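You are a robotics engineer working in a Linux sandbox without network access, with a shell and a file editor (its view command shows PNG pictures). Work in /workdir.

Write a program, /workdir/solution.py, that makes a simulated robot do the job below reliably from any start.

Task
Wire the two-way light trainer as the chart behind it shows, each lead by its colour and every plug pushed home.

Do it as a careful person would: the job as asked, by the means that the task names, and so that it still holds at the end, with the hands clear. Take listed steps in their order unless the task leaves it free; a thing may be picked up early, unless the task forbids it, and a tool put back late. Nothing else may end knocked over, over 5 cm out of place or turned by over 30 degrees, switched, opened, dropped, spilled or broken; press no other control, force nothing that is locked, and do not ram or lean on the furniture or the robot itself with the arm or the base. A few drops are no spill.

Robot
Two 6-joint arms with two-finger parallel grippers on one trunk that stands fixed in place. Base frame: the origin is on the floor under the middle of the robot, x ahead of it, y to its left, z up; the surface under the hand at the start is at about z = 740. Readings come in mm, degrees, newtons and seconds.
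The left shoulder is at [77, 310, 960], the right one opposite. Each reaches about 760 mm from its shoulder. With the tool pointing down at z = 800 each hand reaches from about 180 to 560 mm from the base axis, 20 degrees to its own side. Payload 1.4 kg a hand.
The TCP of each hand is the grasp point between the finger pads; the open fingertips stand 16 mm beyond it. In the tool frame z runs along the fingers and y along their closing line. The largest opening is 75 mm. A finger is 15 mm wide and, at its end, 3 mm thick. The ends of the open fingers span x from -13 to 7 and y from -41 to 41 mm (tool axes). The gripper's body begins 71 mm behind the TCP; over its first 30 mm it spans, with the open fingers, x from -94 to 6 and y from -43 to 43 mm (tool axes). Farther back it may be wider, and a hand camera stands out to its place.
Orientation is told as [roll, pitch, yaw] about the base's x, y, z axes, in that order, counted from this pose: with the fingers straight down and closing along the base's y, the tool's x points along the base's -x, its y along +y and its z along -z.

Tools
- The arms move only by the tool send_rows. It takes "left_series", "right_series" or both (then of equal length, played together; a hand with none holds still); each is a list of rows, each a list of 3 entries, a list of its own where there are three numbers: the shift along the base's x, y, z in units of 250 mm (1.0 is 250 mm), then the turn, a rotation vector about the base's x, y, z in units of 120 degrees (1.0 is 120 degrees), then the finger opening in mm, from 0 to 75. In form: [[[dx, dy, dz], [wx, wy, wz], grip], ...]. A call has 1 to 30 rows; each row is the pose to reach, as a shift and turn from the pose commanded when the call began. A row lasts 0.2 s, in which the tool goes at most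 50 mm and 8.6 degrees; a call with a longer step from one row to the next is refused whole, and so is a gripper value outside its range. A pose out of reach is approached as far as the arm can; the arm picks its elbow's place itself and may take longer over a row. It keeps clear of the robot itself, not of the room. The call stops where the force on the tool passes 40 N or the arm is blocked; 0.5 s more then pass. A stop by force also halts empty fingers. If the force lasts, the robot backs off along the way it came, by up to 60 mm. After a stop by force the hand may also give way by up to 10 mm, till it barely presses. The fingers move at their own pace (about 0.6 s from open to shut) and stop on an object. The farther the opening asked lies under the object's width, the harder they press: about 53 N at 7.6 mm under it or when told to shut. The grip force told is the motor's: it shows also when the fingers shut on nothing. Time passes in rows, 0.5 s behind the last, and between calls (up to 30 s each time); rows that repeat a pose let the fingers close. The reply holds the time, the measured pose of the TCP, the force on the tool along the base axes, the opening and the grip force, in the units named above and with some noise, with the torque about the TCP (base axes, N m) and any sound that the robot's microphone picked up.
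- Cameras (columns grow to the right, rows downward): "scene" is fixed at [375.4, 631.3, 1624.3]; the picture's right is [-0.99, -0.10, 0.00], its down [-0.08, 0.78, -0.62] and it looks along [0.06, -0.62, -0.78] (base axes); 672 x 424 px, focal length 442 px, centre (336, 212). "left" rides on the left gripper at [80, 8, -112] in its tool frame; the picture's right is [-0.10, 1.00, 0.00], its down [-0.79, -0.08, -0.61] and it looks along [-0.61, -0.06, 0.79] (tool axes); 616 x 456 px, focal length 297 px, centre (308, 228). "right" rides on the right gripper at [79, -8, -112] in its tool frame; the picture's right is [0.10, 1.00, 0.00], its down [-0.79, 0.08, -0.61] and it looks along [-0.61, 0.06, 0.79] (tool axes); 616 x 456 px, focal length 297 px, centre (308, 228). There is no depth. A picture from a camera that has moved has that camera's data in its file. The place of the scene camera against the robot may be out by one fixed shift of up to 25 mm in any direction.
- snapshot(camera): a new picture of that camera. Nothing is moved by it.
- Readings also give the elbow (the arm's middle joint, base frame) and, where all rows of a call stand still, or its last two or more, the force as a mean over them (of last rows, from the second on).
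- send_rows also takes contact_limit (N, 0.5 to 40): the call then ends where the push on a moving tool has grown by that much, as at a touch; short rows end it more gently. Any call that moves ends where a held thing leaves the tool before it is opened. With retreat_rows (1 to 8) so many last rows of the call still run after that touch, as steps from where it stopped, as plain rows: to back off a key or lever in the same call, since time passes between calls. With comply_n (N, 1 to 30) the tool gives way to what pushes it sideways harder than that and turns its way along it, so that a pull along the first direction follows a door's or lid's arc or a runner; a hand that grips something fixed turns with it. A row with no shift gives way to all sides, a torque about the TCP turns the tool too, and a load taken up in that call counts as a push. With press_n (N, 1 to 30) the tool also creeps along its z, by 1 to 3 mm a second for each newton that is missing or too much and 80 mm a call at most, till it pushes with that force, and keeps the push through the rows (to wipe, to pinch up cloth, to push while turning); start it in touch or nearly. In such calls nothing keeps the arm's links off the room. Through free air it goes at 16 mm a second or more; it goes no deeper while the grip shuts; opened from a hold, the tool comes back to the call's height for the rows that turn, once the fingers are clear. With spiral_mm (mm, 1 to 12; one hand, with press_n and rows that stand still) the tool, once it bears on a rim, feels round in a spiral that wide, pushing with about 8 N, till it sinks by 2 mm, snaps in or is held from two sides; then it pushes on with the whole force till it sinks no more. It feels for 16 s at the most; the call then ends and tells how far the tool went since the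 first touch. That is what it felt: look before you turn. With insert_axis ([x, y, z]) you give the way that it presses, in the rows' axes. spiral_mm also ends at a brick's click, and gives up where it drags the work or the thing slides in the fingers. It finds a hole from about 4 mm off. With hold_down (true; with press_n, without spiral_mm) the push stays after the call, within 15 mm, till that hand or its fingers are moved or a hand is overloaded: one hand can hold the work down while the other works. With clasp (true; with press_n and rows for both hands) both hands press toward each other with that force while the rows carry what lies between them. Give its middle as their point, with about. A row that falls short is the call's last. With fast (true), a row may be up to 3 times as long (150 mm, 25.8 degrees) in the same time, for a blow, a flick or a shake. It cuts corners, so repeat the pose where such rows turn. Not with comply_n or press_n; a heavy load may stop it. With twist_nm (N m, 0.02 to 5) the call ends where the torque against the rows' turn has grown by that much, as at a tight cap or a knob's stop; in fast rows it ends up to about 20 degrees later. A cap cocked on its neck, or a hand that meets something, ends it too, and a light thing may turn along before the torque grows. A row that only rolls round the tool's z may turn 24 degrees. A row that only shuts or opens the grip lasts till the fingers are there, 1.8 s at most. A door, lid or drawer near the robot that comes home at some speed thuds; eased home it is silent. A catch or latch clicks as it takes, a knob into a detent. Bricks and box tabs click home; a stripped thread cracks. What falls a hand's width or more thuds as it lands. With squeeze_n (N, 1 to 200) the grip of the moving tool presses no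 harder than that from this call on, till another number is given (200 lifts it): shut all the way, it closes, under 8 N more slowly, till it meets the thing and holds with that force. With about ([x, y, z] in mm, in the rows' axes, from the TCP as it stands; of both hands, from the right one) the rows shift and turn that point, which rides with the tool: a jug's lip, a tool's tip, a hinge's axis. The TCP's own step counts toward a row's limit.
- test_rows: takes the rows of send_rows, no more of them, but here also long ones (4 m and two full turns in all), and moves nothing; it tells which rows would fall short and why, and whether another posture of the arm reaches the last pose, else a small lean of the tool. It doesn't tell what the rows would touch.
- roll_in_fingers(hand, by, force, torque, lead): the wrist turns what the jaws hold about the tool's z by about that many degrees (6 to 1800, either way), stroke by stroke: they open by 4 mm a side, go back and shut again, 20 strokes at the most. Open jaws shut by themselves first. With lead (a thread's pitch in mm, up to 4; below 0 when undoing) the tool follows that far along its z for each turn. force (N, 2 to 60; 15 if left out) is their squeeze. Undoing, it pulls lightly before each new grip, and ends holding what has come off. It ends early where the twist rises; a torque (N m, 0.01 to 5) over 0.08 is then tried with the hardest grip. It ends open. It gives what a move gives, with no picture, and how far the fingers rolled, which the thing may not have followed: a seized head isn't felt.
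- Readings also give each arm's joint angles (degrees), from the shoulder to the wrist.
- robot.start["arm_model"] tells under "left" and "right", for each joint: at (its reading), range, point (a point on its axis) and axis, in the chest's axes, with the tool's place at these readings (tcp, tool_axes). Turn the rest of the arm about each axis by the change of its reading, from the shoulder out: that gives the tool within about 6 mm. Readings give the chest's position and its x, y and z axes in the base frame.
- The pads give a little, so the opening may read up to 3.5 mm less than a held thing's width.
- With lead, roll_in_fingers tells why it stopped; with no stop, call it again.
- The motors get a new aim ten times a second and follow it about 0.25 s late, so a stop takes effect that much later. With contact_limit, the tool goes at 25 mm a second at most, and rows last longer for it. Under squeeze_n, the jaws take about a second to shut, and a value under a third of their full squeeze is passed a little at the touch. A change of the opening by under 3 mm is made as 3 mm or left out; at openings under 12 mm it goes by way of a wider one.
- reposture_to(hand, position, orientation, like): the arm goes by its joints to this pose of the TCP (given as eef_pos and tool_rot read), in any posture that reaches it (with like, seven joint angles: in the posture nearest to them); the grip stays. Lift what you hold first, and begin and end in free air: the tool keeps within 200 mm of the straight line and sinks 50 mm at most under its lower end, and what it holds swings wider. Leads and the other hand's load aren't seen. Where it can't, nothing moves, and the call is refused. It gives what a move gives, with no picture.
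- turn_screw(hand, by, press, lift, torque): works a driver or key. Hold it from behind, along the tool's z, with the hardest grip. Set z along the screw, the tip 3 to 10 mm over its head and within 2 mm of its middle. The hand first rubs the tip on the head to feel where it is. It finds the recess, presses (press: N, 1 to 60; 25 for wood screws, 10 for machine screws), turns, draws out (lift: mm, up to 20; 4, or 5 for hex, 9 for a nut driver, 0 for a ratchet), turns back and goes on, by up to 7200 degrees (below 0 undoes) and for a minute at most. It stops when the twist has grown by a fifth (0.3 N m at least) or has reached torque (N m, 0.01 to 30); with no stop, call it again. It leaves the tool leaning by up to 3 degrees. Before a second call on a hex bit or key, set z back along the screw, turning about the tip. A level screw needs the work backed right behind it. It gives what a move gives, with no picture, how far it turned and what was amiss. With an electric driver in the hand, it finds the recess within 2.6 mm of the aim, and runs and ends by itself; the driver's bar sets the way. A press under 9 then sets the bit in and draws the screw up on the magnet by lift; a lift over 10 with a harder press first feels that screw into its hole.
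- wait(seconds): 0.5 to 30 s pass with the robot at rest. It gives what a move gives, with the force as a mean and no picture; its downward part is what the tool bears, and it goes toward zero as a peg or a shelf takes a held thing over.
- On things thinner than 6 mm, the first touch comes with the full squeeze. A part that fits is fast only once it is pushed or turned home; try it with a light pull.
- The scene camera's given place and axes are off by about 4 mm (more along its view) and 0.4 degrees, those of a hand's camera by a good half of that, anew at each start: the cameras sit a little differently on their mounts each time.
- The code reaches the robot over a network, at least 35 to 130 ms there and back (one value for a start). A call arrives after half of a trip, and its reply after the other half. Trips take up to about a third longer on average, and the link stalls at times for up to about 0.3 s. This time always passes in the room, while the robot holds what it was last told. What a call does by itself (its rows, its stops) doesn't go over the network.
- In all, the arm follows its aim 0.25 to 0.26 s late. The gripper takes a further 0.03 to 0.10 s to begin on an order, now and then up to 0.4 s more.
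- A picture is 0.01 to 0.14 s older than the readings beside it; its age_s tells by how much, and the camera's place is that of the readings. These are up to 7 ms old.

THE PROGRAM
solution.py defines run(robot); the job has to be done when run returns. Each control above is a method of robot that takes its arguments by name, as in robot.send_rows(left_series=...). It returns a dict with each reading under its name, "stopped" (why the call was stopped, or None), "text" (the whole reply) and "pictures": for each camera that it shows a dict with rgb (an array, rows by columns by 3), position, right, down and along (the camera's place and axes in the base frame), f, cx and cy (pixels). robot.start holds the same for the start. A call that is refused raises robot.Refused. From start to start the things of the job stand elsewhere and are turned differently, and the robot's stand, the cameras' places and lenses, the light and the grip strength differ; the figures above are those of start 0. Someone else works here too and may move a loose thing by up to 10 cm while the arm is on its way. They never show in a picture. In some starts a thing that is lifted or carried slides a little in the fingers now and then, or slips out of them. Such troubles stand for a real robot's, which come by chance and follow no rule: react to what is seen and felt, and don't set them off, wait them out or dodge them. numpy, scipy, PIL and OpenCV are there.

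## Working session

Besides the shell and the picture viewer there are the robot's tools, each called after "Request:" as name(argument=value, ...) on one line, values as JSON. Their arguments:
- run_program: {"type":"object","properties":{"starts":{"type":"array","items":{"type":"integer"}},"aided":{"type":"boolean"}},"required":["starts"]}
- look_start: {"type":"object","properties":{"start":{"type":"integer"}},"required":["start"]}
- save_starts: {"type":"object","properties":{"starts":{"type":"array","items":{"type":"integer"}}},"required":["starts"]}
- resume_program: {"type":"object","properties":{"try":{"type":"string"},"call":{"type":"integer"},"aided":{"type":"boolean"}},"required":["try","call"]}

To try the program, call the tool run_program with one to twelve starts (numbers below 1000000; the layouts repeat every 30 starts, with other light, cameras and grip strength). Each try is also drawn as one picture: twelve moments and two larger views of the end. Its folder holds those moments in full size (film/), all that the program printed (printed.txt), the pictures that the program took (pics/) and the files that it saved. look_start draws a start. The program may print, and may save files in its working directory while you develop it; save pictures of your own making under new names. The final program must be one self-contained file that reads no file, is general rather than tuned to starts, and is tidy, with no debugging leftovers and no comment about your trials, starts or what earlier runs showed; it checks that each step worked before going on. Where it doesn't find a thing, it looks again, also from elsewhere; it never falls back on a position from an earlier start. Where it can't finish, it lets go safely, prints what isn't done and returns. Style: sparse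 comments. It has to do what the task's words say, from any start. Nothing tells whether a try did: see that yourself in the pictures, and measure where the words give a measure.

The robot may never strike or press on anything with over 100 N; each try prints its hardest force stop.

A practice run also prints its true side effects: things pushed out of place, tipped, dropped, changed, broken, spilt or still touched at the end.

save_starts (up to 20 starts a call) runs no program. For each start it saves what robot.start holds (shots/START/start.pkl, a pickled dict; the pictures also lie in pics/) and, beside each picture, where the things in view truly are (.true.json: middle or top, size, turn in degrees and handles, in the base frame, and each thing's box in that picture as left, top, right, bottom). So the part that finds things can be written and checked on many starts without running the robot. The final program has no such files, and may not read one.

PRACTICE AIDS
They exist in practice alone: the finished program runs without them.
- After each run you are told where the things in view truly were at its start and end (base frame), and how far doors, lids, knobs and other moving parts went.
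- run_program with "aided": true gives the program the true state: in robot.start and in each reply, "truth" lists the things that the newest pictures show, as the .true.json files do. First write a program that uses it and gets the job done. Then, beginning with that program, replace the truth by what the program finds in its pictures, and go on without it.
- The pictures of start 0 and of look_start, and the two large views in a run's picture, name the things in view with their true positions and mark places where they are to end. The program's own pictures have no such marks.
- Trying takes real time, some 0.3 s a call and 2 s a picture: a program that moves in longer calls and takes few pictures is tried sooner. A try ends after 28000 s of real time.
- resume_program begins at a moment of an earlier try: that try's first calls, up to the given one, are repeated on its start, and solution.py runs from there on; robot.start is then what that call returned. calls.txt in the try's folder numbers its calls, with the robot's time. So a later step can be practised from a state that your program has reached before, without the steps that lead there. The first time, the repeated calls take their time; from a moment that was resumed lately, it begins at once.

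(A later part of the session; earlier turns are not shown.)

Request:
run_program(starts=[239,269,299], aided=true)

```text
start 239: the program ran to its end; ended at 421 s after 275 calls; force stops 0; side effects: tw brown lead b is still touched; picture: runs/041_start239/film.png
truly, at the start (base frame, mm): brown patch lead middle [542.0, 493.0, 743.0]; brown plug middle [548.0, 388.0, 746.0], turned 170.0 degrees; brown plug middle [502.0, 396.0, 746.0], turned 170.0 degrees; black patch lead middle [526.0, -435.0, 743.0]; black plug middle [525.0, -329.0, 746.0], turned -13.0 degrees; black plug middle [570.0, -339.0, 746.0], turned -13.0 degrees; grey patch lead middle [334.0, 388.0, 744.0]; grey plug middle [363.0, 281.0, 746.0], turned -178.0 degrees; grey plug middle [294.0, 290.0, 746.0], turned 175.0 degrees; orange patch lead middle [393.0, -324.0, 744.0]; orange plug middle [370.0, -226.0, 746.0], turned -4.0 degrees; orange plug middle [416.0, -218.0, 746.0], turned -2.0 degrees; blue patch lead middle [404.0, -313.0, 742.0]; blue plug middle [382.0, -159.0, 746.0], turned 1.0 degrees; blue plug middle [432.0, -161.0, 746.0], turned -1.0 degrees; green patch lead middle [310.0, 264.0, 742.0]
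truly, at the end (base frame, mm): brown patch lead middle [350.0, 147.0, 772.0]; brown plug middle [463.0, 129.0, 780.0], turned -90.0 degrees; brown plug middle [435.0, 183.0, 778.0], turned 90.0 degrees; black patch lead middle [526.0, -435.0, 743.0]; black plug middle [525.0, -329.0, 746.0], turned -13.0 degrees; black plug middle [570.0, -339.0, 746.0], turned -13.0 degrees; grey patch lead middle [374.0, 15.0, 761.0]; grey plug middle [463.0, -33.0, 780.0], turned -90.0 degrees; grey plug middle [463.0, 57.0, 780.0], turned -90.0 degrees; orange patch lead middle [389.0, -325.0, 744.0]; orange plug middle [370.0, -225.0, 746.0], turned -5.0 degrees; orange plug middle [402.0, -219.0, 746.0], turned 7.0 degrees; blue patch lead middle [358.0, -269.0, 765.0]; blue plug middle [376.0, -156.0, 746.0], turned -149.0 degrees; blue plug middle [463.0, -159.0, 780.0], turned -90.0 degrees; green patch lead middle [281.0, 262.0, 720.0]
TimeoutError
Not done: green to socket 12, blue to socket 2, brown to socket 3, black to socket 5, black to socket 7, orange to socket 9, orange to socket 10

start 269: the program ran to its end; ended at 422 s after 256 calls; force stops 0; side effects: none; picture: runs/041_start269/film.png
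truly, at the start (base frame, mm): brown patch lead middle [542.0, 493.0, 743.0]; brown plug middle [548.0, 388.0, 746.0], turned 170.0 degrees; brown plug middle [502.0, 396.0, 746.0], turned 170.0 degrees; black patch lead middle [526.0, -435.0, 743.0]; black plug middle [525.0, -329.0, 746.0], turned -13.0 degrees; black plug middle [570.0, -339.0, 746.0], turned -13.0 degrees; grey patch lead middle [334.0, 388.0, 744.0]; grey plug middle [363.0, 281.0, 746.0], turned -178.0 degrees; grey plug middle [294.0, 290.0, 746.0], turned 175.0 degrees; orange patch lead middle [393.0, -324.0, 744.0]; orange plug middle [370.0, -226.0, 746.0], turned -4.0 degrees; orange plug middle [416.0, -218.0, 746.0], turned -2.0 degrees; blue patch lead middle [404.0, -313.0, 742.0]; blue plug middle [382.0, -159.0, 746.0], turned 1.0 degrees; blue plug middle [432.0, -161.0, 746.0], turned -1.0 degrees; green patch lead middle [310.0, 264.0, 742.0]
truly, at the end (base frame, mm): brown patch lead middle [542.0, 493.0, 743.0]; brown plug middle [548.0, 388.0, 746.0], turned 170.0 degrees; brown plug middle [502.0, 396.0, 746.0], turned 170.0 degrees; black patch lead middle [526.0, -435.0, 743.0]; black plug middle [525.0, -329.0, 746.0], turned -13.0 degrees; black plug middle [570.0, -339.0, 746.0], turned -13.0 degrees; grey patch lead middle [368.0, 9.0, 767.0]; grey plug middle [463.0, -33.0, 780.0], turned -111.0 degrees; grey plug middle [463.0, 57.0, 780.0], turned -90.0 degrees; orange patch lead middle [386.0, -325.0, 744.0]; orange plug middle [369.0, -225.0, 746.0], turned -6.0 degrees; orange plug middle [405.0, -220.0, 746.0], turned 4.0 degrees; blue patch lead middle [359.0, -271.0, 768.0]; blue plug middle [376.0, -156.0, 746.0], turned -143.0 degrees; blue plug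 middle [463.0, -159.0, 780.0], turned -90.0 degrees; green patch lead middle [300.0, 95.0, 738.0]
TimeoutError
Not done: green to socket 12, blue to socket 2, brown to socket 3, brown to socket 4, black to socket 5, black to socket 7, orange to socket 9, orange to socket 10

start 299: the program ran to its end; ended at 420 s after 267 calls; force stops 0; side effects: tw brown lead b is still touched; picture: runs/041_start299/film.png
truly, at the start (base frame, mm): brown patch lead middle [542.0, 493.0, 743.0]; brown plug middle [548.0, 388.0, 746.0], turned 170.0 degrees; brown plug middle [502.0, 396.0, 746.0], turned 170.0 degrees; black patch lead middle [526.0, -435.0, 743.0]; black plug middle [525.0, -329.0, 746.0], turned -13.0 degrees; black plug middle [570.0, -339.0, 746.0], turned -13.0 degrees; grey patch lead middle [334.0, 388.0, 744.0]; grey plug middle [363.0, 281.0, 746.0], turned -178.0 degrees; grey plug middle [294.0, 290.0, 746.0], turned 175.0 degrees; orange patch lead middle [393.0, -324.0, 744.0]; orange plug middle [370.0, -226.0, 746.0], turned -4.0 degrees; orange plug middle [416.0, -218.0, 746.0], turned -2.0 degrees; blue patch lead middle [404.0, -313.0, 742.0]; blue plug middle [382.0, -159.0, 746.0], turned 1.0 degrees; blue plug middle [432.0, -161.0, 746.0], turned -1.0 degrees; green patch lead middle [310.0, 264.0, 742.0]
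truly, at the end (base frame, mm): brown patch lead middle [349.0, 145.0, 773.0]; brown plug middle [463.0, 129.0, 780.0], turned -90.0 degrees; brown plug middle [431.0, 182.0, 784.0], turned 90.0 degrees; black patch lead middle [526.0, -435.0, 743.0]; black plug middle [525.0, -329.0, 746.0], turned -13.0 degrees; black plug middle [570.0, -339.0, 746.0], turned -13.0 degrees; grey patch lead middle [369.0, 10.0, 766.0]; orange patch lead middle [388.0, -324.0, 744.0]; orange plug middle [369.0, -225.0, 746.0], turned -6.0 degrees; orange plug middle [408.0, -219.0, 746.0], turned 3.0 degrees; blue patch lead middle [360.0, -272.0, 767.0]; blue plug middle [377.0, -157.0, 746.0], turned -143.0 degrees; blue plug middle [463.0, -159.0, 780.0], turned -90.0 degrees; green patch lead middle [281.0, 262.0, 720.0]; green plug middle [463.0, 255.0, 780.0], turned -90.0 degrees; green plug middle [320.0, 92.0, 746.0], turned -152.0 degrees
TimeoutError
Not done: green to socket 12, blue to socket 2, brown to socket 3, black to socket 5, black to socket 7, orange to socket 9, orange to socket 10
```

```bash
cd /workdir/dev && ls && cat mk.sh cfg.sh && wc -l p[1-9]*_*.py && grep -c DBG p[1-9]*_*.py
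```

```text
a1.py
a2.py
a3.py
a4.py
a5.py
a6.py
a7.py
a8.py
a_fric.py
an1.py
an10.py
an11.py
an12.py
an13.py
an14.py
an15.py
an2.py
an3.py
an4.py
an5.py
an6.py
an7.py
an8.py
an9.py
base0.py
cfg.sh
depth.pkl
ed.py
face0.py
geo1.pkl
geo1.py
geo2.pkl
geo2.py
kin.py
lg.sh
lib.py
m0.png
m1.png
m2.png
m3.png
mk.sh
mont.py
old
p1_geom.py
p2_arm.py
p3_face.py
p4_plug.py
p4b_hand.py
p5_move.py
p6_plan.py
p7_job.py
pecks.pkl
res.sh
sm.sh
summ.py
t.png
t2.png
t_17.py
t_17b.py
t_all.py
t_body.py
t_body2.py
t_cal.py
t_cover.py
t_crop.py
t_depth.py
t_depth2.py
t_dirt.py
t_ease.py
t_film.py
t_fold.py
t_gap.py
t_hand.py
t_hi.py
t_hist.py
t_holdeval.py
t_ik.py
t_ins.py
t_lay.py
t_line.py
t_map.py
t_map2.py
t_miss.py
t_peck.py
t_peck2.py
t_pf.py
t_pf2.py
t_pf3.py
t_pinch.py
t_pitch.py
t_plan.py
t_plan2.py
t_plan3.py
t_plug.py
t_press.py
t_pv.py
t_py.py
t_reach.py
t_seat.py
t_shown.py
t_sock.py
t_top.py
t_touch.py
t_touch2.py
t_touch3.py
t_tr.py
t_trace.py
t_x.py
t_yerr.py
t_zerr.py
tile.py
trainers.pkl
trainers2.pkl
truth.py
x1.py
x2.py
x3.py
x4.py
x5.py
x6.py
x7.py
x_body.py
x_creep.py
x_fric.py
x_res.py
xhead.py
zerr.pkl
#!/bin/bash
# usage: mk.sh parts... -> solution.py
cd /workdir/dev; cat p[1-9]*_*.py > ../solution.py; python3 -m py_compile ../solution.py && wc -l ../solution.py
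#!/bin/bash
# cfg.sh LIMIT ONLY FILM
cd /workdir/dev; sed -i "s/^LOG, LIMIT, ONLY, FILM = .*/LOG, LIMIT, ONLY, FILM = [], $1, $2, $3  #DBG/" p1_geom.py; ./mk.sh
   170 p1_geom.py
   203 p2_arm.py
   179 p3_face.py
   249 p4_plug.py
    63 p4b_hand.py
   140 p5_move.py
   280 p6_plan.py
   696 p7_job.py
  1980 total
p1_geom.py:6
p2_arm.py:0
p3_face.py:0
p4_plug.py:0
p4b_hand.py:1
p5_move.py:13
p6_plan.py:1
p7_job.py:53
```

```bash
cd /workdir/dev && cat p1_geom.py p2_arm.py p3_face.py
```

```text
"""Wire the two-way light trainer: find each plug, pick it up and push it into its socket."""
import collections
import contextlib
import itertools
import pickle, time, traceback  #DBG

import cv2
import numpy as np
from scipy.ndimage import uniform_filter1d
from scipy.optimize import least_squares, minimize

TABLE = 740.0
SIDES = ('left', 'right')

# Trainer frame: origin in the middle of the socket row, x into the panel, y left, z up.
SOCKET_HEIGHT = 40.0
GROUP = 126.0
SOCKET_Y = [-((i // 3 - 1.5) * GROUP + (i % 3 - 1) * 36.0) for i in range(12)]
SOCKET_LABELS = 'PE N L COM 1 2 1 2 COM L N PE'.split()
CHART = {'green': (0, 11), 'blue': (1, 10), 'brown': (2, 3),
         'black': (4, 6), 'grey': (5, 7), 'orange': (8, 9)}
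LONG, SHORT = ('green', 'blue'), ('brown', 'black', 'grey', 'orange')
CORD_LENGTH = {'green': 580.0, 'blue': 510.0, **dict.fromkeys(SHORT, 300.0)}
TABLE_EDGE = -182.0
YELLOW_LABEL = np.array([52.0, 189.0, 34.0])

# Plug frame: origin in the middle of the body, x along the pin.
BODY, HALF, PIN, TAIL = 15.0, 6.0, 31.0, 24.0
HOME, LATCH = 14.3, 12.6

DOWN = np.diag([-1.0, 1.0, -1.0])
LOG, LIMIT, ONLY, FILM = [], 420, (), False  #DBG
cv2.setNumThreads(1)  #DBG
def dbg(*a):  #DBG
    with open('dbg.txt', 'a') as f:  #DBG
        print(*[np.round(x, 1).tolist() if isinstance(x, (np.ndarray, float, np.floating)) else x for x in a], file=f)  #DBG


def rot(degrees):
    return cv2.Rodrigues(np.radians(np.asarray(degrees, float)))[0]


def rotvec(R):
    return np.degrees(cv2.Rodrigues(R)[0].ravel())


def about(axis, degrees):
    angle = np.radians(degrees)
    i, j = (axis + 1) % 3, (axis + 2) % 3
    R = np.zeros(np.shape(angle) + (3, 3))
    R[..., axis, axis] = 1
    R[..., i, i] = R[..., j, j] = np.cos(angle)
    R[..., j, i], R[..., i, j] = np.sin(angle), -np.sin(angle)
    return R


def rot_z(degrees):
    return about(2, degrees)


def wrap(degrees):
    return (degrees + 180.0) % 360.0 - 180.0


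def heading(v):
    return np.degrees(np.arctan2(v[..., 1], v[..., 0]))


def direction(degrees):
    return rot_z(degrees)[..., 0]


def norm(v):
    return np.linalg.norm(v, axis=-1)


def ramp(x, zero, one):
    return np.clip((x - zero) / (one - zero), 0, 1)


def blur(image, sigma):
    return cv2.GaussianBlur(image, (0, 0), sigma)


def corners(xs, ys, zs):
    return np.array(list(itertools.product(xs, ys, zs)), float)


def hand_rotation(yaw, tilt=0.0, roll=0.0):
    """Fingers down, leaning forward by tilt and rolled about the forward direction."""
    return rot_z(yaw) @ about(0, roll) @ about(1, -tilt) @ DOWN


def hand_angles(R):
    """The yaw, tilt and roll of hand_rotation."""
    M = R @ DOWN
    return np.degrees([np.arctan2(-M[0, 1], M[1, 1]), np.arctan2(M[2, 0], M[2, 2]), np.arcsin(M[2, 1])])


class Pose:
    """One rigid pose, or an array of them."""

    def __init__(self, p, R=np.eye(3)):
        self.p, self.R = np.array(p, float), R

    def __matmul__(self, other):
        return Pose((self.R @ other.p[..., None])[..., 0] + self.p, self.R @ other.R)

    def __call__(self, points):
        return np.asarray(points) @ self.R.swapaxes(-1, -2) + (self.p if self.p.ndim == 1 else self.p[..., None, :])

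    def __getitem__(self, index):
        return Pose(self.p[index], self.R[index])

    def inv(self):
        back = self.R.swapaxes(-1, -2)
        return Pose(-(back @ self.p[..., None])[..., 0], back)

    def moved(self, shift):
        return Pose(self.p + shift, self.R)

    @property
    def yaw(self):
        return heading(self.R[..., 0])


class Camera:
    """A pinhole camera; its pose is given in the frame of the points it projects."""

    def __init__(self, pose, f, centre):
        self.pose, self.f, self.centre = pose, f, np.array(centre, float)

    def at(self, pose):
        return Camera(pose, self.f, self.centre)

    def seen_from(self, frame):
        return self.at(frame.inv() @ self.pose)

    def project(self, points):
        q = (points - self.pose.p) @ self.pose.R
        return q[..., :2] / np.maximum(q[..., 2:], 5.0) * self.f + self.centre

    def ray(self, pixels):
        d = (np.asarray(pixels, float) - self.centre) / self.f
        return np.concatenate([d, np.ones_like(d[..., :1])], -1) @ self.pose.R.T

    def on_level(self, pixels, z):
        d = self.ray(pixels)
        return self.pose.p + d * (z - self.pose.p[2]) / np.minimum(d[..., 2:], -1e-3)

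    def sample(self, images, points):
        uv = self.project(points).astype(np.float32)
        return [cv2.remap(im, uv[..., 0], uv[..., 1], cv2.INTER_LINEAR) for im in images]

    def silhouette(self, solids, shape, grow=0):
        mask = np.zeros(shape[:2], np.uint8)
        for solid in solids:
            if ((solid - self.pose.p) @ self.pose.R[:, 2]).max() > 5:
                hull = cv2.convexHull(self.project(solid).round().astype(np.int32))
                cv2.fillConvexPoly(mask, hull, 1)
        return cv2.dilate(mask, np.ones((2 * grow + 1,) * 2, np.uint8)).astype(np.float32)


def stated_camera(picture):
    axes = np.array([picture['right'], picture['down'], picture['along']], float).T
    u, _, vt = np.linalg.svd(axes)
    return Camera(Pose(picture['position'], u @ vt), picture['f'],
                  (picture['cx'] - 0.5, picture['cy'] - 0.5))


FINGER = np.array([[8, 0, 16], [8, 3, 16], [-4, 0, 16], [-4, 3, 16], [8, 7, -8], [-20, 0, -8],
                   [-20, 7, -8], [8, 27, -52], [8, 26, -66], [8, 0, -66], [-52, 0, -52],
                   [-52, 27, -52], [-94, 27, -66], [-94, 0, -66]], float)
FINGER_APEX = np.array([8.5, 1.2, 12.5])
JOINTS = [0, 1, 3, 4, 5, 6]
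STICTION = np.array([0.45, 0.9, 0.9, 0.65, 0.55, 0.55])
STIFFNESS = np.array([80.0, 80.0, 80.0, 12.0, 11.0, 11.0])
# The corner of the robot's stand, with room for the hand's camera.
STAND = np.array([192.0, 446.0, 872.0])
DETOURS = corners((0, 12, -12, 30, -30, 60, -60, 90, -90), (0, -12, -25, 10),
                  (0, 10, -10, 22, -22, 40, -40, 65, -65, 100, -100, 150, -150, -220))


def fingertips(opening):
    return corners((8, -4), (-opening / 2 - 3, opening / 2 + 3), (16,))


def gripper_solids(opening):
    solids = [part * [1, s, 1] + [0, s * opening / 2, 0]
              for s in (1, -1) for part in (FINGER[:7], FINGER[4:])]
    return solids + [corners((8, -94), (-46, 46), (-64, -100))]


class Setback(Exception):
    """A step did not work and has to be begun again."""


class Lost(Setback):
    """A thing was not found."""


class Arm:
    """Kinematics of one arm, with the errors between its readings and its true pose."""

    def __init__(self, start, side):
        model, chest = start['arm_model'][side], np.array(start['chest position'], float)
        self.side, self.sign = side, 1 if side == 'left' else -1
        self.q0 = np.array(model['at'], float)[JOINTS]
        # The elbow is kept bent and the wrist off the trunk.
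        low, high = np.array(model['range'], float)[JOINTS].T
        self.low = np.maximum(low + 2, [-110, -25, 24, -90, 30, -180])
        self.high = np.minimum(high - 2, [110, 110, 160, 90, 150, 180])
        self.points = np.array(model['point'], float)[JOINTS] + chest
        axes = np.array(model['axis'], float)[JOINTS]
        self.axes = axes / np.linalg.norm(axes, axis=1)[:, None]
        self.tool0 = Pose(np.array(model['tcp']) + chest, rot(rotvec(np.array(model['tool_axes']).T)))
        self.base = self.points[0]
        self.measure_links()
        self.q = self.q0.copy()
        self.read(start)
        self.cmd, self.aim = self.q.copy(), self.fk(self.q)
        self.grip, self.load = 75.0, 0.0
        self.lens = stated_camera(start['pictures'][side])
        self.stated_mount = self.fk(self.q).inv() @ self.lens.pose
        self.mount_shift = np.zeros(3)
        # Six joint offsets, sag of shoulder and elbow with reach, turn of the camera on its mount.
        self.errors = np.zeros(11)

    def measure_links(self):
        tool, _, points = self.chain(np.array([0.0, 0, 90, 90, 90, 0]))
        wrist = np.r_[points[5, :2], points[4, 2]]
        self.wrist, self.drop = tool.inv()(wrist), points[3, 2] - wrist[2]
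        self.shoulder = (points[1] - self.base)[[2, 0]]
        self.links = np.diff(points[1:4, [2, 0]], axis=0)

    def read(self, reply):
        roll, pitch, yaw = reply[self.side + '_tool_rot']
        R = rot_z(yaw) @ about(1, pitch) @ about(0, roll) @ DOWN
        self.q = self.joints_of(Pose(reply[self.side + '_eef_pos'], R),
                                np.array(reply[self.side + '_joint angles'], float)[JOINTS])
        self.opening = reply[self.side + '_opening']
        self.force = np.array(reply[self.side + '_ft_force'], float)

    def allow_for_lag(self):
        """What the joints lag by, beyond their friction, is added to all further commands."""
        self.cmd = self.q + np.clip(self.cmd - self.q, -1.5 * STICTION, 1.5 * STICTION)
        self.aim = self.fk(self.cmd)

    def joints_of(self, pose, near):
        q = self.ik(pose, near)
        return near if q is None else q

    def chain(self, q):
        R, t, axes, points = np.eye(3), np.zeros(3), [], []
        for axis, point, angle in zip(self.axes, self.points, q - self.q0):
            axes.append(R @ axis)
            points.append(R @ point + t)
            R = R @ rot(axis * angle)
            t = points[-1] - R @ point
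        return Pose(t, R) @ self.tool0, np.array(axes), np.array(points)

    def fk(self, q):
        return self.chain(q)[0]

    def ik(self, pose, q):
        q = np.array(q, float)
        for _ in range(25):
            tool, axes, points = self.chain(q)
            J = np.vstack([np.radians(np.cross(axes, tool.p - points)).T, axes.T])
            error = np.r_[pose.p - tool.p, rotvec(pose.R @ tool.R.T)]
            if np.abs(error).max() < 0.005:
                return q
            step = np.linalg.solve(J.T @ J + 1e-4 * np.eye(6), J.T @ error)
            q += step * min(1.0, 25.0 / np.abs(step).max())
        return None

    def joint_error(self, q, errors=None):
        e = self.errors if errors is None else errors
        return e[:6] + np.array([0, e[6], e[7], 0, 0, 0]) * (q[..., 1:2] - 30.0) / 30.0

    def tool(self, q=None, errors=None):
        q = self.q if q is None else q
        return self.fk(q + self.joint_error(q, errors))

    def mount(self, errors=None):
        e = self.errors if errors is None else errors
        # Turned about the fingertips, whose place in the picture is known.
        turn, pivot = rot(e[8:]), FINGER_APEX * [1, 0, 1]
        return Pose(pivot - turn @ pivot, turn) @ self.stated_mount.moved(self.mount_shift)

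    def posture(self, pose):
        """Joint readings, in closed form, that put the true tool at each pose."""
        wrist = pose.p + pose.R @ self.wrist - self.base
        azimuth = heading(wrist)
        M = rot_z(-azimuth) @ pose.R @ DOWN
        pitch = np.arctan2(M[..., 0, 2], M[..., 2, 2])
        span = np.stack([wrist[..., 2] + self.drop * np.cos(pitch),
                         norm(wrist[..., :2]) + self.drop * np.sin(pitch)], -1) - self.shoulder
        (a, b), (upper, fore) = norm(self.links), heading(self.links)
        bend = np.arccos(np.clip((norm(span) ** 2 - a * a - b * b) / (2 * a * b), -1, 1))
        q1 = heading(span) - np.degrees(np.arctan2(b * np.sin(bend), a + b * np.cos(bend))) - upper
        q2 = 90 + np.degrees(bend) - (fore - upper)
        q = np.stack([-self.sign * azimuth, q1, q2, 180 + np.degrees(pitch) - q1 - q2,
                      90 - self.sign * np.degrees(np.arcsin(np.clip(M[..., 1, 2], -1, 1))),
                      self.sign * np.degrees(np.arctan2(M[..., 1, 0], M[..., 1, 1]))], -1)
        return q - self.joint_error(q)

    def leeway(self, pose, reserve=0.0):
        """Degrees left to the nearest joint limit, less a reserve, or half the mm left to the robot's own body."""
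        q, points = self.posture(pose), pose([self.stated_mount.p, (0, 34, -40), (0, -34, -40)])
        stand = (np.abs(points) - STAND).max(-1).min(-1)
        shoulder = norm((points[..., 0, :] - self.base)[..., :2]) - 105
        return np.minimum(np.minimum(q - self.low, self.high - q).min(-1) - reserve, np.minimum(stand, shoulder) / 2)

    def solve(self, pose):
        q = self.posture(pose)
        if (q < self.low - [1, 1, 10, 1, 1, 1]).any() or (q > self.high + 1).any():
            raise Setback('a pose is out of reach')
        q = self.joints_of(pose, q + self.joint_error(q))
        return q - self.joint_error(q)

    def near(self, p, yaw, tilt=25.0, roll=0.0):
        """Joints for the reachable pose that is most like the one given."""
        turn, lean, pull = DETOURS.T
        outward = rot_z(heading(p - self.base))[:, 0]
        poses = Pose(p + pull[:, None] * outward, hand_rotation(yaw + turn, tilt + lean, roll))
        cost = np.abs(DETOURS) @ [0.7, 1, 1] + 100 * np.maximum(0, 3 - self.leeway(poses))
        return np.clip(self.posture(poses[cost.argmin()]), self.low, self.high)

    def over(self, tool, height):
        return self.near(np.r_[tool.p[:2], height], *hand_angles(tool.R))

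    def give(self, q, force, point, torque=np.zeros(3)):
        """How far the soft joints must be aimed beyond q to exert a force at a point of the tool."""
        tool, axes, points = self.chain(q + self.joint_error(q))
        return np.degrees((axes * (np.cross(tool(point) - points, force) / 1000 + torque)).sum(1) / STIFFNESS)


class View:
    """One picture of a hand camera."""

    def __init__(self, arm, picture):
        self.arm, self.rgb, self.opening = arm, np.asarray(picture['rgb']), arm.opening
        self.q = arm.joints_of(stated_camera(picture).pose @ arm.stated_mount.inv(), arm.q)
        self.in_hand = arm.lens.at(arm.mount())
        self.free = 1 - self.in_hand.silhouette(gripper_solids(self.opening), self.rgb.shape, 4)
        self.measured = None

    @property
    def camera(self):
        return self.arm.lens.at(self.measured or self.arm.tool(self.q) @ self.arm.mount())


def fingertip_shift(arm, views):
    """How far the camera sits from its stated place, by the tips of the open fingers."""
    bright = np.max([v.rgb.max(-1) for v in views], 0).astype(np.float32)
    tips = np.array([FINGER_APEX * [1, s, 1] + [0, s * views[0].opening / 2, 0] for s in (-1, 1)])
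    found = []
    for u, v in arm.lens.at(arm.stated_mount).project(tips):
        patch = cv2.resize(cv2.getRectSubPix(bright, (41, 51), (u, v + 5)), None, fx=4, fy=4,
                           interpolation=cv2.INTER_CUBIC)
        dark = patch < (np.percentile(patch, 4) + np.percentile(patch[:120], 60)) / 2
        _, labels, stats, _ = cv2.connectedComponentsWithStats(dark.astype(np.uint8))
        rows, cols = np.nonzero(labels == 1 + stats[1:, 4].argmax())
        band = cols[(rows > rows.min() + 8) & (rows < rows.min() + 24)]
        if not 3 < len(band) / 60 < 11:
            return None
        found.append([u - 20.4 + band.mean() / 4, v - 20.4 + rows.min() / 4])
    fit = least_squares(lambda d: (arm.lens.at(arm.stated_mount.moved(d)).project(tips) - found).ravel(),
                        np.zeros(3))
    return fit.x + [0, 0.4 * arm.sign, 0] if np.abs(fit.fun).max() < 1.0 and norm(fit.x) < 12 else None


def arc(x, z, a, b, start, end):
    t = np.radians(np.linspace(start, end, 12))
    return list(zip(x + a * np.cos(t), z + b * np.sin(t)))


GLYPHS = {
    'N': [[(-3.8, 15.8), (-3.8, 26.2), (3.8, 15.8), (3.8, 26.2)]],
    'L': [[(-2.8, 26.2), (-2.8, 16), (4, 16)]],
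    '1': [[(-2.8, 24.3), (0.4, 26.2), (0.4, 16)], [(-2.9, 16), (3.4, 16)]],
    '2': [arc(0, 23.5, 2.9, 2.8, 170, -35) + [(-3.1, 16.8), (-3.1, 16), (3.3, 16)]],
    'PE': [[(-8.2, 16), (-8.2, 25.5)] + arc(-4.4, 22.9, 2.7, 2.6, 90, -90) + [(-8.2, 20.3)],
           [(8.2, 25.5), (2.1, 25.5), (2.1, 16.2), (8.4, 16.2)], [(2.1, 21), (7.8, 21)]],
    'COM': [arc(-9.4, 21, 3.5, 3.7, 40, 320), arc(-0.6, 21, 3.5, 3.7, 0, 360),
            [(5.7, 17.2), (5.7, 24.8), (9, 17.2), (12.3, 24.8), (12.3, 17.2)]]}
PANEL_Y, PANEL_Z, CELL = 270, 42, 12


def draw_panel(k=8):
    image = np.full((2 * PANEL_Z * k, 2 * PANEL_Y * k), 160, np.uint8)

    def pixel(u, v):
        return int(round((u + PANEL_Y) * k - 0.5)), int(round((PANEL_Z - v) * k - 0.5))

    cv2.rectangle(image, pixel(-PANEL_Y, PANEL_Z), pixel(PANEL_Y, 34), 240, -1)
    for i, text in enumerate((21, 39, 50, 14)):
        u = (i - 1.5) * GROUP
        cv2.rectangle(image, pixel(u - 60, -19), pixel(u + 60, -35), 50, -1)
        cv2.rectangle(image, pixel(u - text, -23), pixel(u + text, -31.2), 100, -1)
    for u in (-GROUP, 0, GROUP):
        cv2.rectangle(image, pixel(u - 0.5, 34), pixel(u + 0.5, -38), 50, -1)
    for y, label in zip(SOCKET_Y, SOCKET_LABELS):
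        for radius, shade in ((8.4, 40), (4.8, 160), (2.7, 45)):
            cv2.circle(image, pixel(-y, 0), round(radius * k), shade, -1)
        for stroke in GLYPHS[label]:
            line = np.array([pixel(u - y, v) for u, v in stroke])
            cv2.polylines(image, [line], False, 35, int(k * (1.5 if label == 'COM' else 1.9)))
    return image.astype(np.float32)


def panel_grid(half_y, half_z, k=1):
    y, z = np.meshgrid(half_y - (np.arange(2 * half_y * k) + 0.5) / k,
                       half_z - (np.arange(2 * half_z * k) + 0.5) / k)
    return np.stack([0 * y, y, z], -1)


def masked_blur(image, mask, sigma):
    return blur(image * mask, sigma) / (blur(mask, sigma) + 1e-3)


def band_pass(image, mask):
    d = masked_blur(image, mask, 2.5) - masked_blur(image, mask, 9)
    return d / np.sqrt(blur(d * d * mask, 12) + 25) * mask


class PanelLevel:
    """The drawn front panel at k pixels per mm, blurred by sigma mm."""

    def __init__(self, k, sigma, least):
        self.k, self.sigma, self.least, self.points = k, sigma, least, panel_grid(PANEL_Y, PANEL_Z, k)
        small = cv2.resize(draw_panel(), None, fx=k / 8, fy=k / 8, interpolation=cv2.INTER_AREA)
        self.image = blur(small, np.hypot(sigma, 0.45) * k)
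        self.gradient = -k * np.stack(np.gradient(self.image)[::-1], -1)
        y, z = self.points[..., 1], self.points[..., 2]
        self.valid = ((np.abs(y) < 252) & (z > -37.5) & (z < 40)).astype(np.float32)

    def cells(self, a):
        n, (h, w) = CELL * self.k, a.shape[:2]
        return a.reshape(h // n, n, w // n, n, -1).transpose(0, 2, 1, 3, 4).reshape(h * w // n ** 2, n * n, -1)


class Panel:
    """Finds a camera's pose in the trainer frame by matching the printed front panel."""

    def __init__(self):
        self.levels = [PanelLevel(1, 2.5, 0.3), PanelLevel(1, 1.2, 0.5), PanelLevel(2, 0.5, 0.6)]
        self.bands = band_pass(self.levels[1].image, self.levels[1].valid)

    def slide(self, grey, free, camera, reach):
        image, mask = camera.sample([grey, free], panel_grid(PANEL_Y + reach[0], PANEL_Z + reach[1]))
        match = cv2.matchTemplate(band_pass(image, (mask > 0.99).astype(np.float32)), self.bands, cv2.TM_CCORR)
        _, best, _, (col, row) = cv2.minMaxLoc(match)
        return best, camera.at(camera.pose.moved([0, col - reach[0], row - reach[1]]))

    def refine(self, grey, free, camera, schedule):
        """Returns the camera, the matched cells, their share of those in view, and the covariance."""
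        prior, total = np.diag([20.0 ** -2] * 3 + [np.radians(3) ** -2] * 3), np.zeros(6)
        for level in (self.levels[i] for i in schedule):
            image, mask = camera.sample([grey, free], level.points)
            mask = (mask > 0.99).astype(np.float32)
            w = level.cells((blur(mask, level.sigma * level.k) > 0.9) * level.valid)
            count = w.sum(1, keepdims=True) + 1e-6
            seen, drawn, gradient = [
                (a - (a * w).sum(1, keepdims=True) / count) * w for a in
                map(level.cells, (masked_blur(image, mask, level.sigma * level.k), level.image, level.gradient))]
            dd, ss = (drawn ** 2).sum((1, 2)) + 1e-6, (seen ** 2).sum((1, 2)) + 1e-6
            match, gain = (seen * drawn).sum((1, 2)) / np.sqrt(dd * ss), np.sqrt(ss / dd)
            usable = (count.ravel() > 0.4 * w.shape[1]) & (dd > 100 * count.ravel())
            if usable.sum() < 10:
                return camera, 0, 0.0, None
            relative = gain / np.median(gain[usable])
            weight = 6 * (usable & (match > level.least) & (relative > 0.35) & (relative < 2.5)) / (dd * (1.06 - match))
            gradient = gradient - drawn * (gradient * drawn).sum(1, keepdims=True) / dd[:, None, None]
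            H = gradient.transpose(0, 2, 1) @ gradient * weight[:, None, None]
            b = (gradient * (drawn - seen / gain[:, None, None])).sum(1) * weight[:, None]
            ray = level.cells(level.points).mean(1) - camera.pose.p
            motion = np.concatenate([np.tile(np.eye(3), (len(ray), 1, 1)),
                                     np.cross(np.eye(3), ray[:, None]).transpose(0, 2, 1)], 2)
            J = motion[:, 1:] - ray[:, 1:, None] / ray[:, :1, None] * motion[:, :1]
            information = (J.transpose(0, 2, 1) @ H @ J).sum(0) + prior
            step = np.linalg.solve(information, np.einsum('cia,ci->a', J, b) - prior @ total)
            total += step
            camera = camera.at(Pose(camera.pose.p - step[:3], rot(-np.degrees(step[3:])) @ camera.pose.R))
        matched = int((match[usable] > 0.75).sum())
        return camera, matched, matched / usable.sum(), np.linalg.inv(information)

    def locate(self, view, guesses, reach, hidden=()):
        grey = view.rgb[..., :2].min(-1).astype(np.float32)
        free = view.free * (1 - guesses[0].silhouette(hidden, grey.shape, 2))
        starts = sorted((self.slide(grey, free, g, reach) for g in guesses), key=lambda s: -s[0])[:8]
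        rough = [self.refine(grey, free, camera, (0, 0, 0, 1, 1) * min(len(starts), 2)) for _, camera in starts]
        return self.refine(grey, free, max(rough, key=lambda r: r[1])[0], (1, 2, 2, 2))


class Calibration:
    """Fits the trainer's place and the arms' errors to sightings of the panel and touches of the table."""
    SPREAD = np.array([1.0, 0.7, 0.7, 2.5, 2.5, 2.5, 0.3, 0.3, 0.3, 0.3, 0.3])
    AHEAD = np.array([0.0, 0.0, 180.0])

    def __init__(self, arms):
        self.arms, self.records = arms, []
        self.place = np.array([0.0, 0.0, TABLE + SOCKET_HEIGHT, 0.0])

    @property
    def trainer(self):
        return Pose(self.place[:3], rot_z(self.place[3]))

    def count(self, arm):
        return sum(owner is arm for owner, _ in self.records)

    def add_sighting(self, view, seen, covariance):
        arm, q, G = view.arm, view.q, np.diag([1.0] * 3 + [np.degrees(1)] * 3)
        G[:3, 3:] = np.cross(np.eye(3), seen.R @ self.AHEAD).T
        spread = 9 * G @ covariance @ G.T + np.diag([0.8 ** 2] * 3 + [0.25 ** 2] * 3)
        whiten = np.linalg.cholesky(np.linalg.inv(spread)).T

        def misfit(place, errors):
            camera = Pose(place[:3], rot_z(place[3])).inv() @ arm.tool(q, errors) @ arm.mount(errors)
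            return whiten @ np.r_[seen(self.AHEAD) - camera(self.AHEAD), rotvec(seen.R @ camera.R.T)]

        self.add(arm, misfit)

    def add_touch(self, arm):
        q, tips = arm.q, fingertips(arm.opening)
        self.add(arm, lambda place, errors: arm.tool(q, errors)(tips)[:, 2:].min(0) - TABLE)

    def add(self, arm, misfit):
        self.records.append((arm, misfit))
        x = np.concatenate([self.place] + [arm.errors for arm in self.arms])
        spread = np.r_[1e3, 1e3, 1.5, 1e2, self.SPREAD, self.SPREAD]
        mean = np.r_[self.place[:2], TABLE + SOCKET_HEIGHT, self.place[3], np.zeros(22)]
        rows = []
        for arm, misfit in self.records[:12] + self.records[12:][-28:]:
            index = np.r_[:4, np.arange(11) + 4 + 11 * self.arms.index(arm)]
            r = misfit(x[:4], x[index[4:]])
            J = np.zeros((len(r), len(x)))
            for i, y in zip(index, x[index] + 0.05 * np.eye(15)):
                J[:, i] = (misfit(y[:4], y[4:]) - r) / 0.05
            rows.append((r, J))
        step = np.zeros(len(x))
        for i in range(5):
            A, b = np.diag(spread ** -2.0), (mean - x) / spread ** 2
            for r, J in rows:
                weight = 1 / (1 + norm(r + J @ step) ** 2 / (4 + 2 * len(r))) if i else 1.0
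                A, b = A + weight * J.T @ J, b - weight * J.T @ r
            step = np.linalg.solve(A, b)
        x = x + step
        self.place = x[:4]
        for i, arm in enumerate(self.arms):
            arm.errors = x[4 + 11 * i:15 + 11 * i]
```

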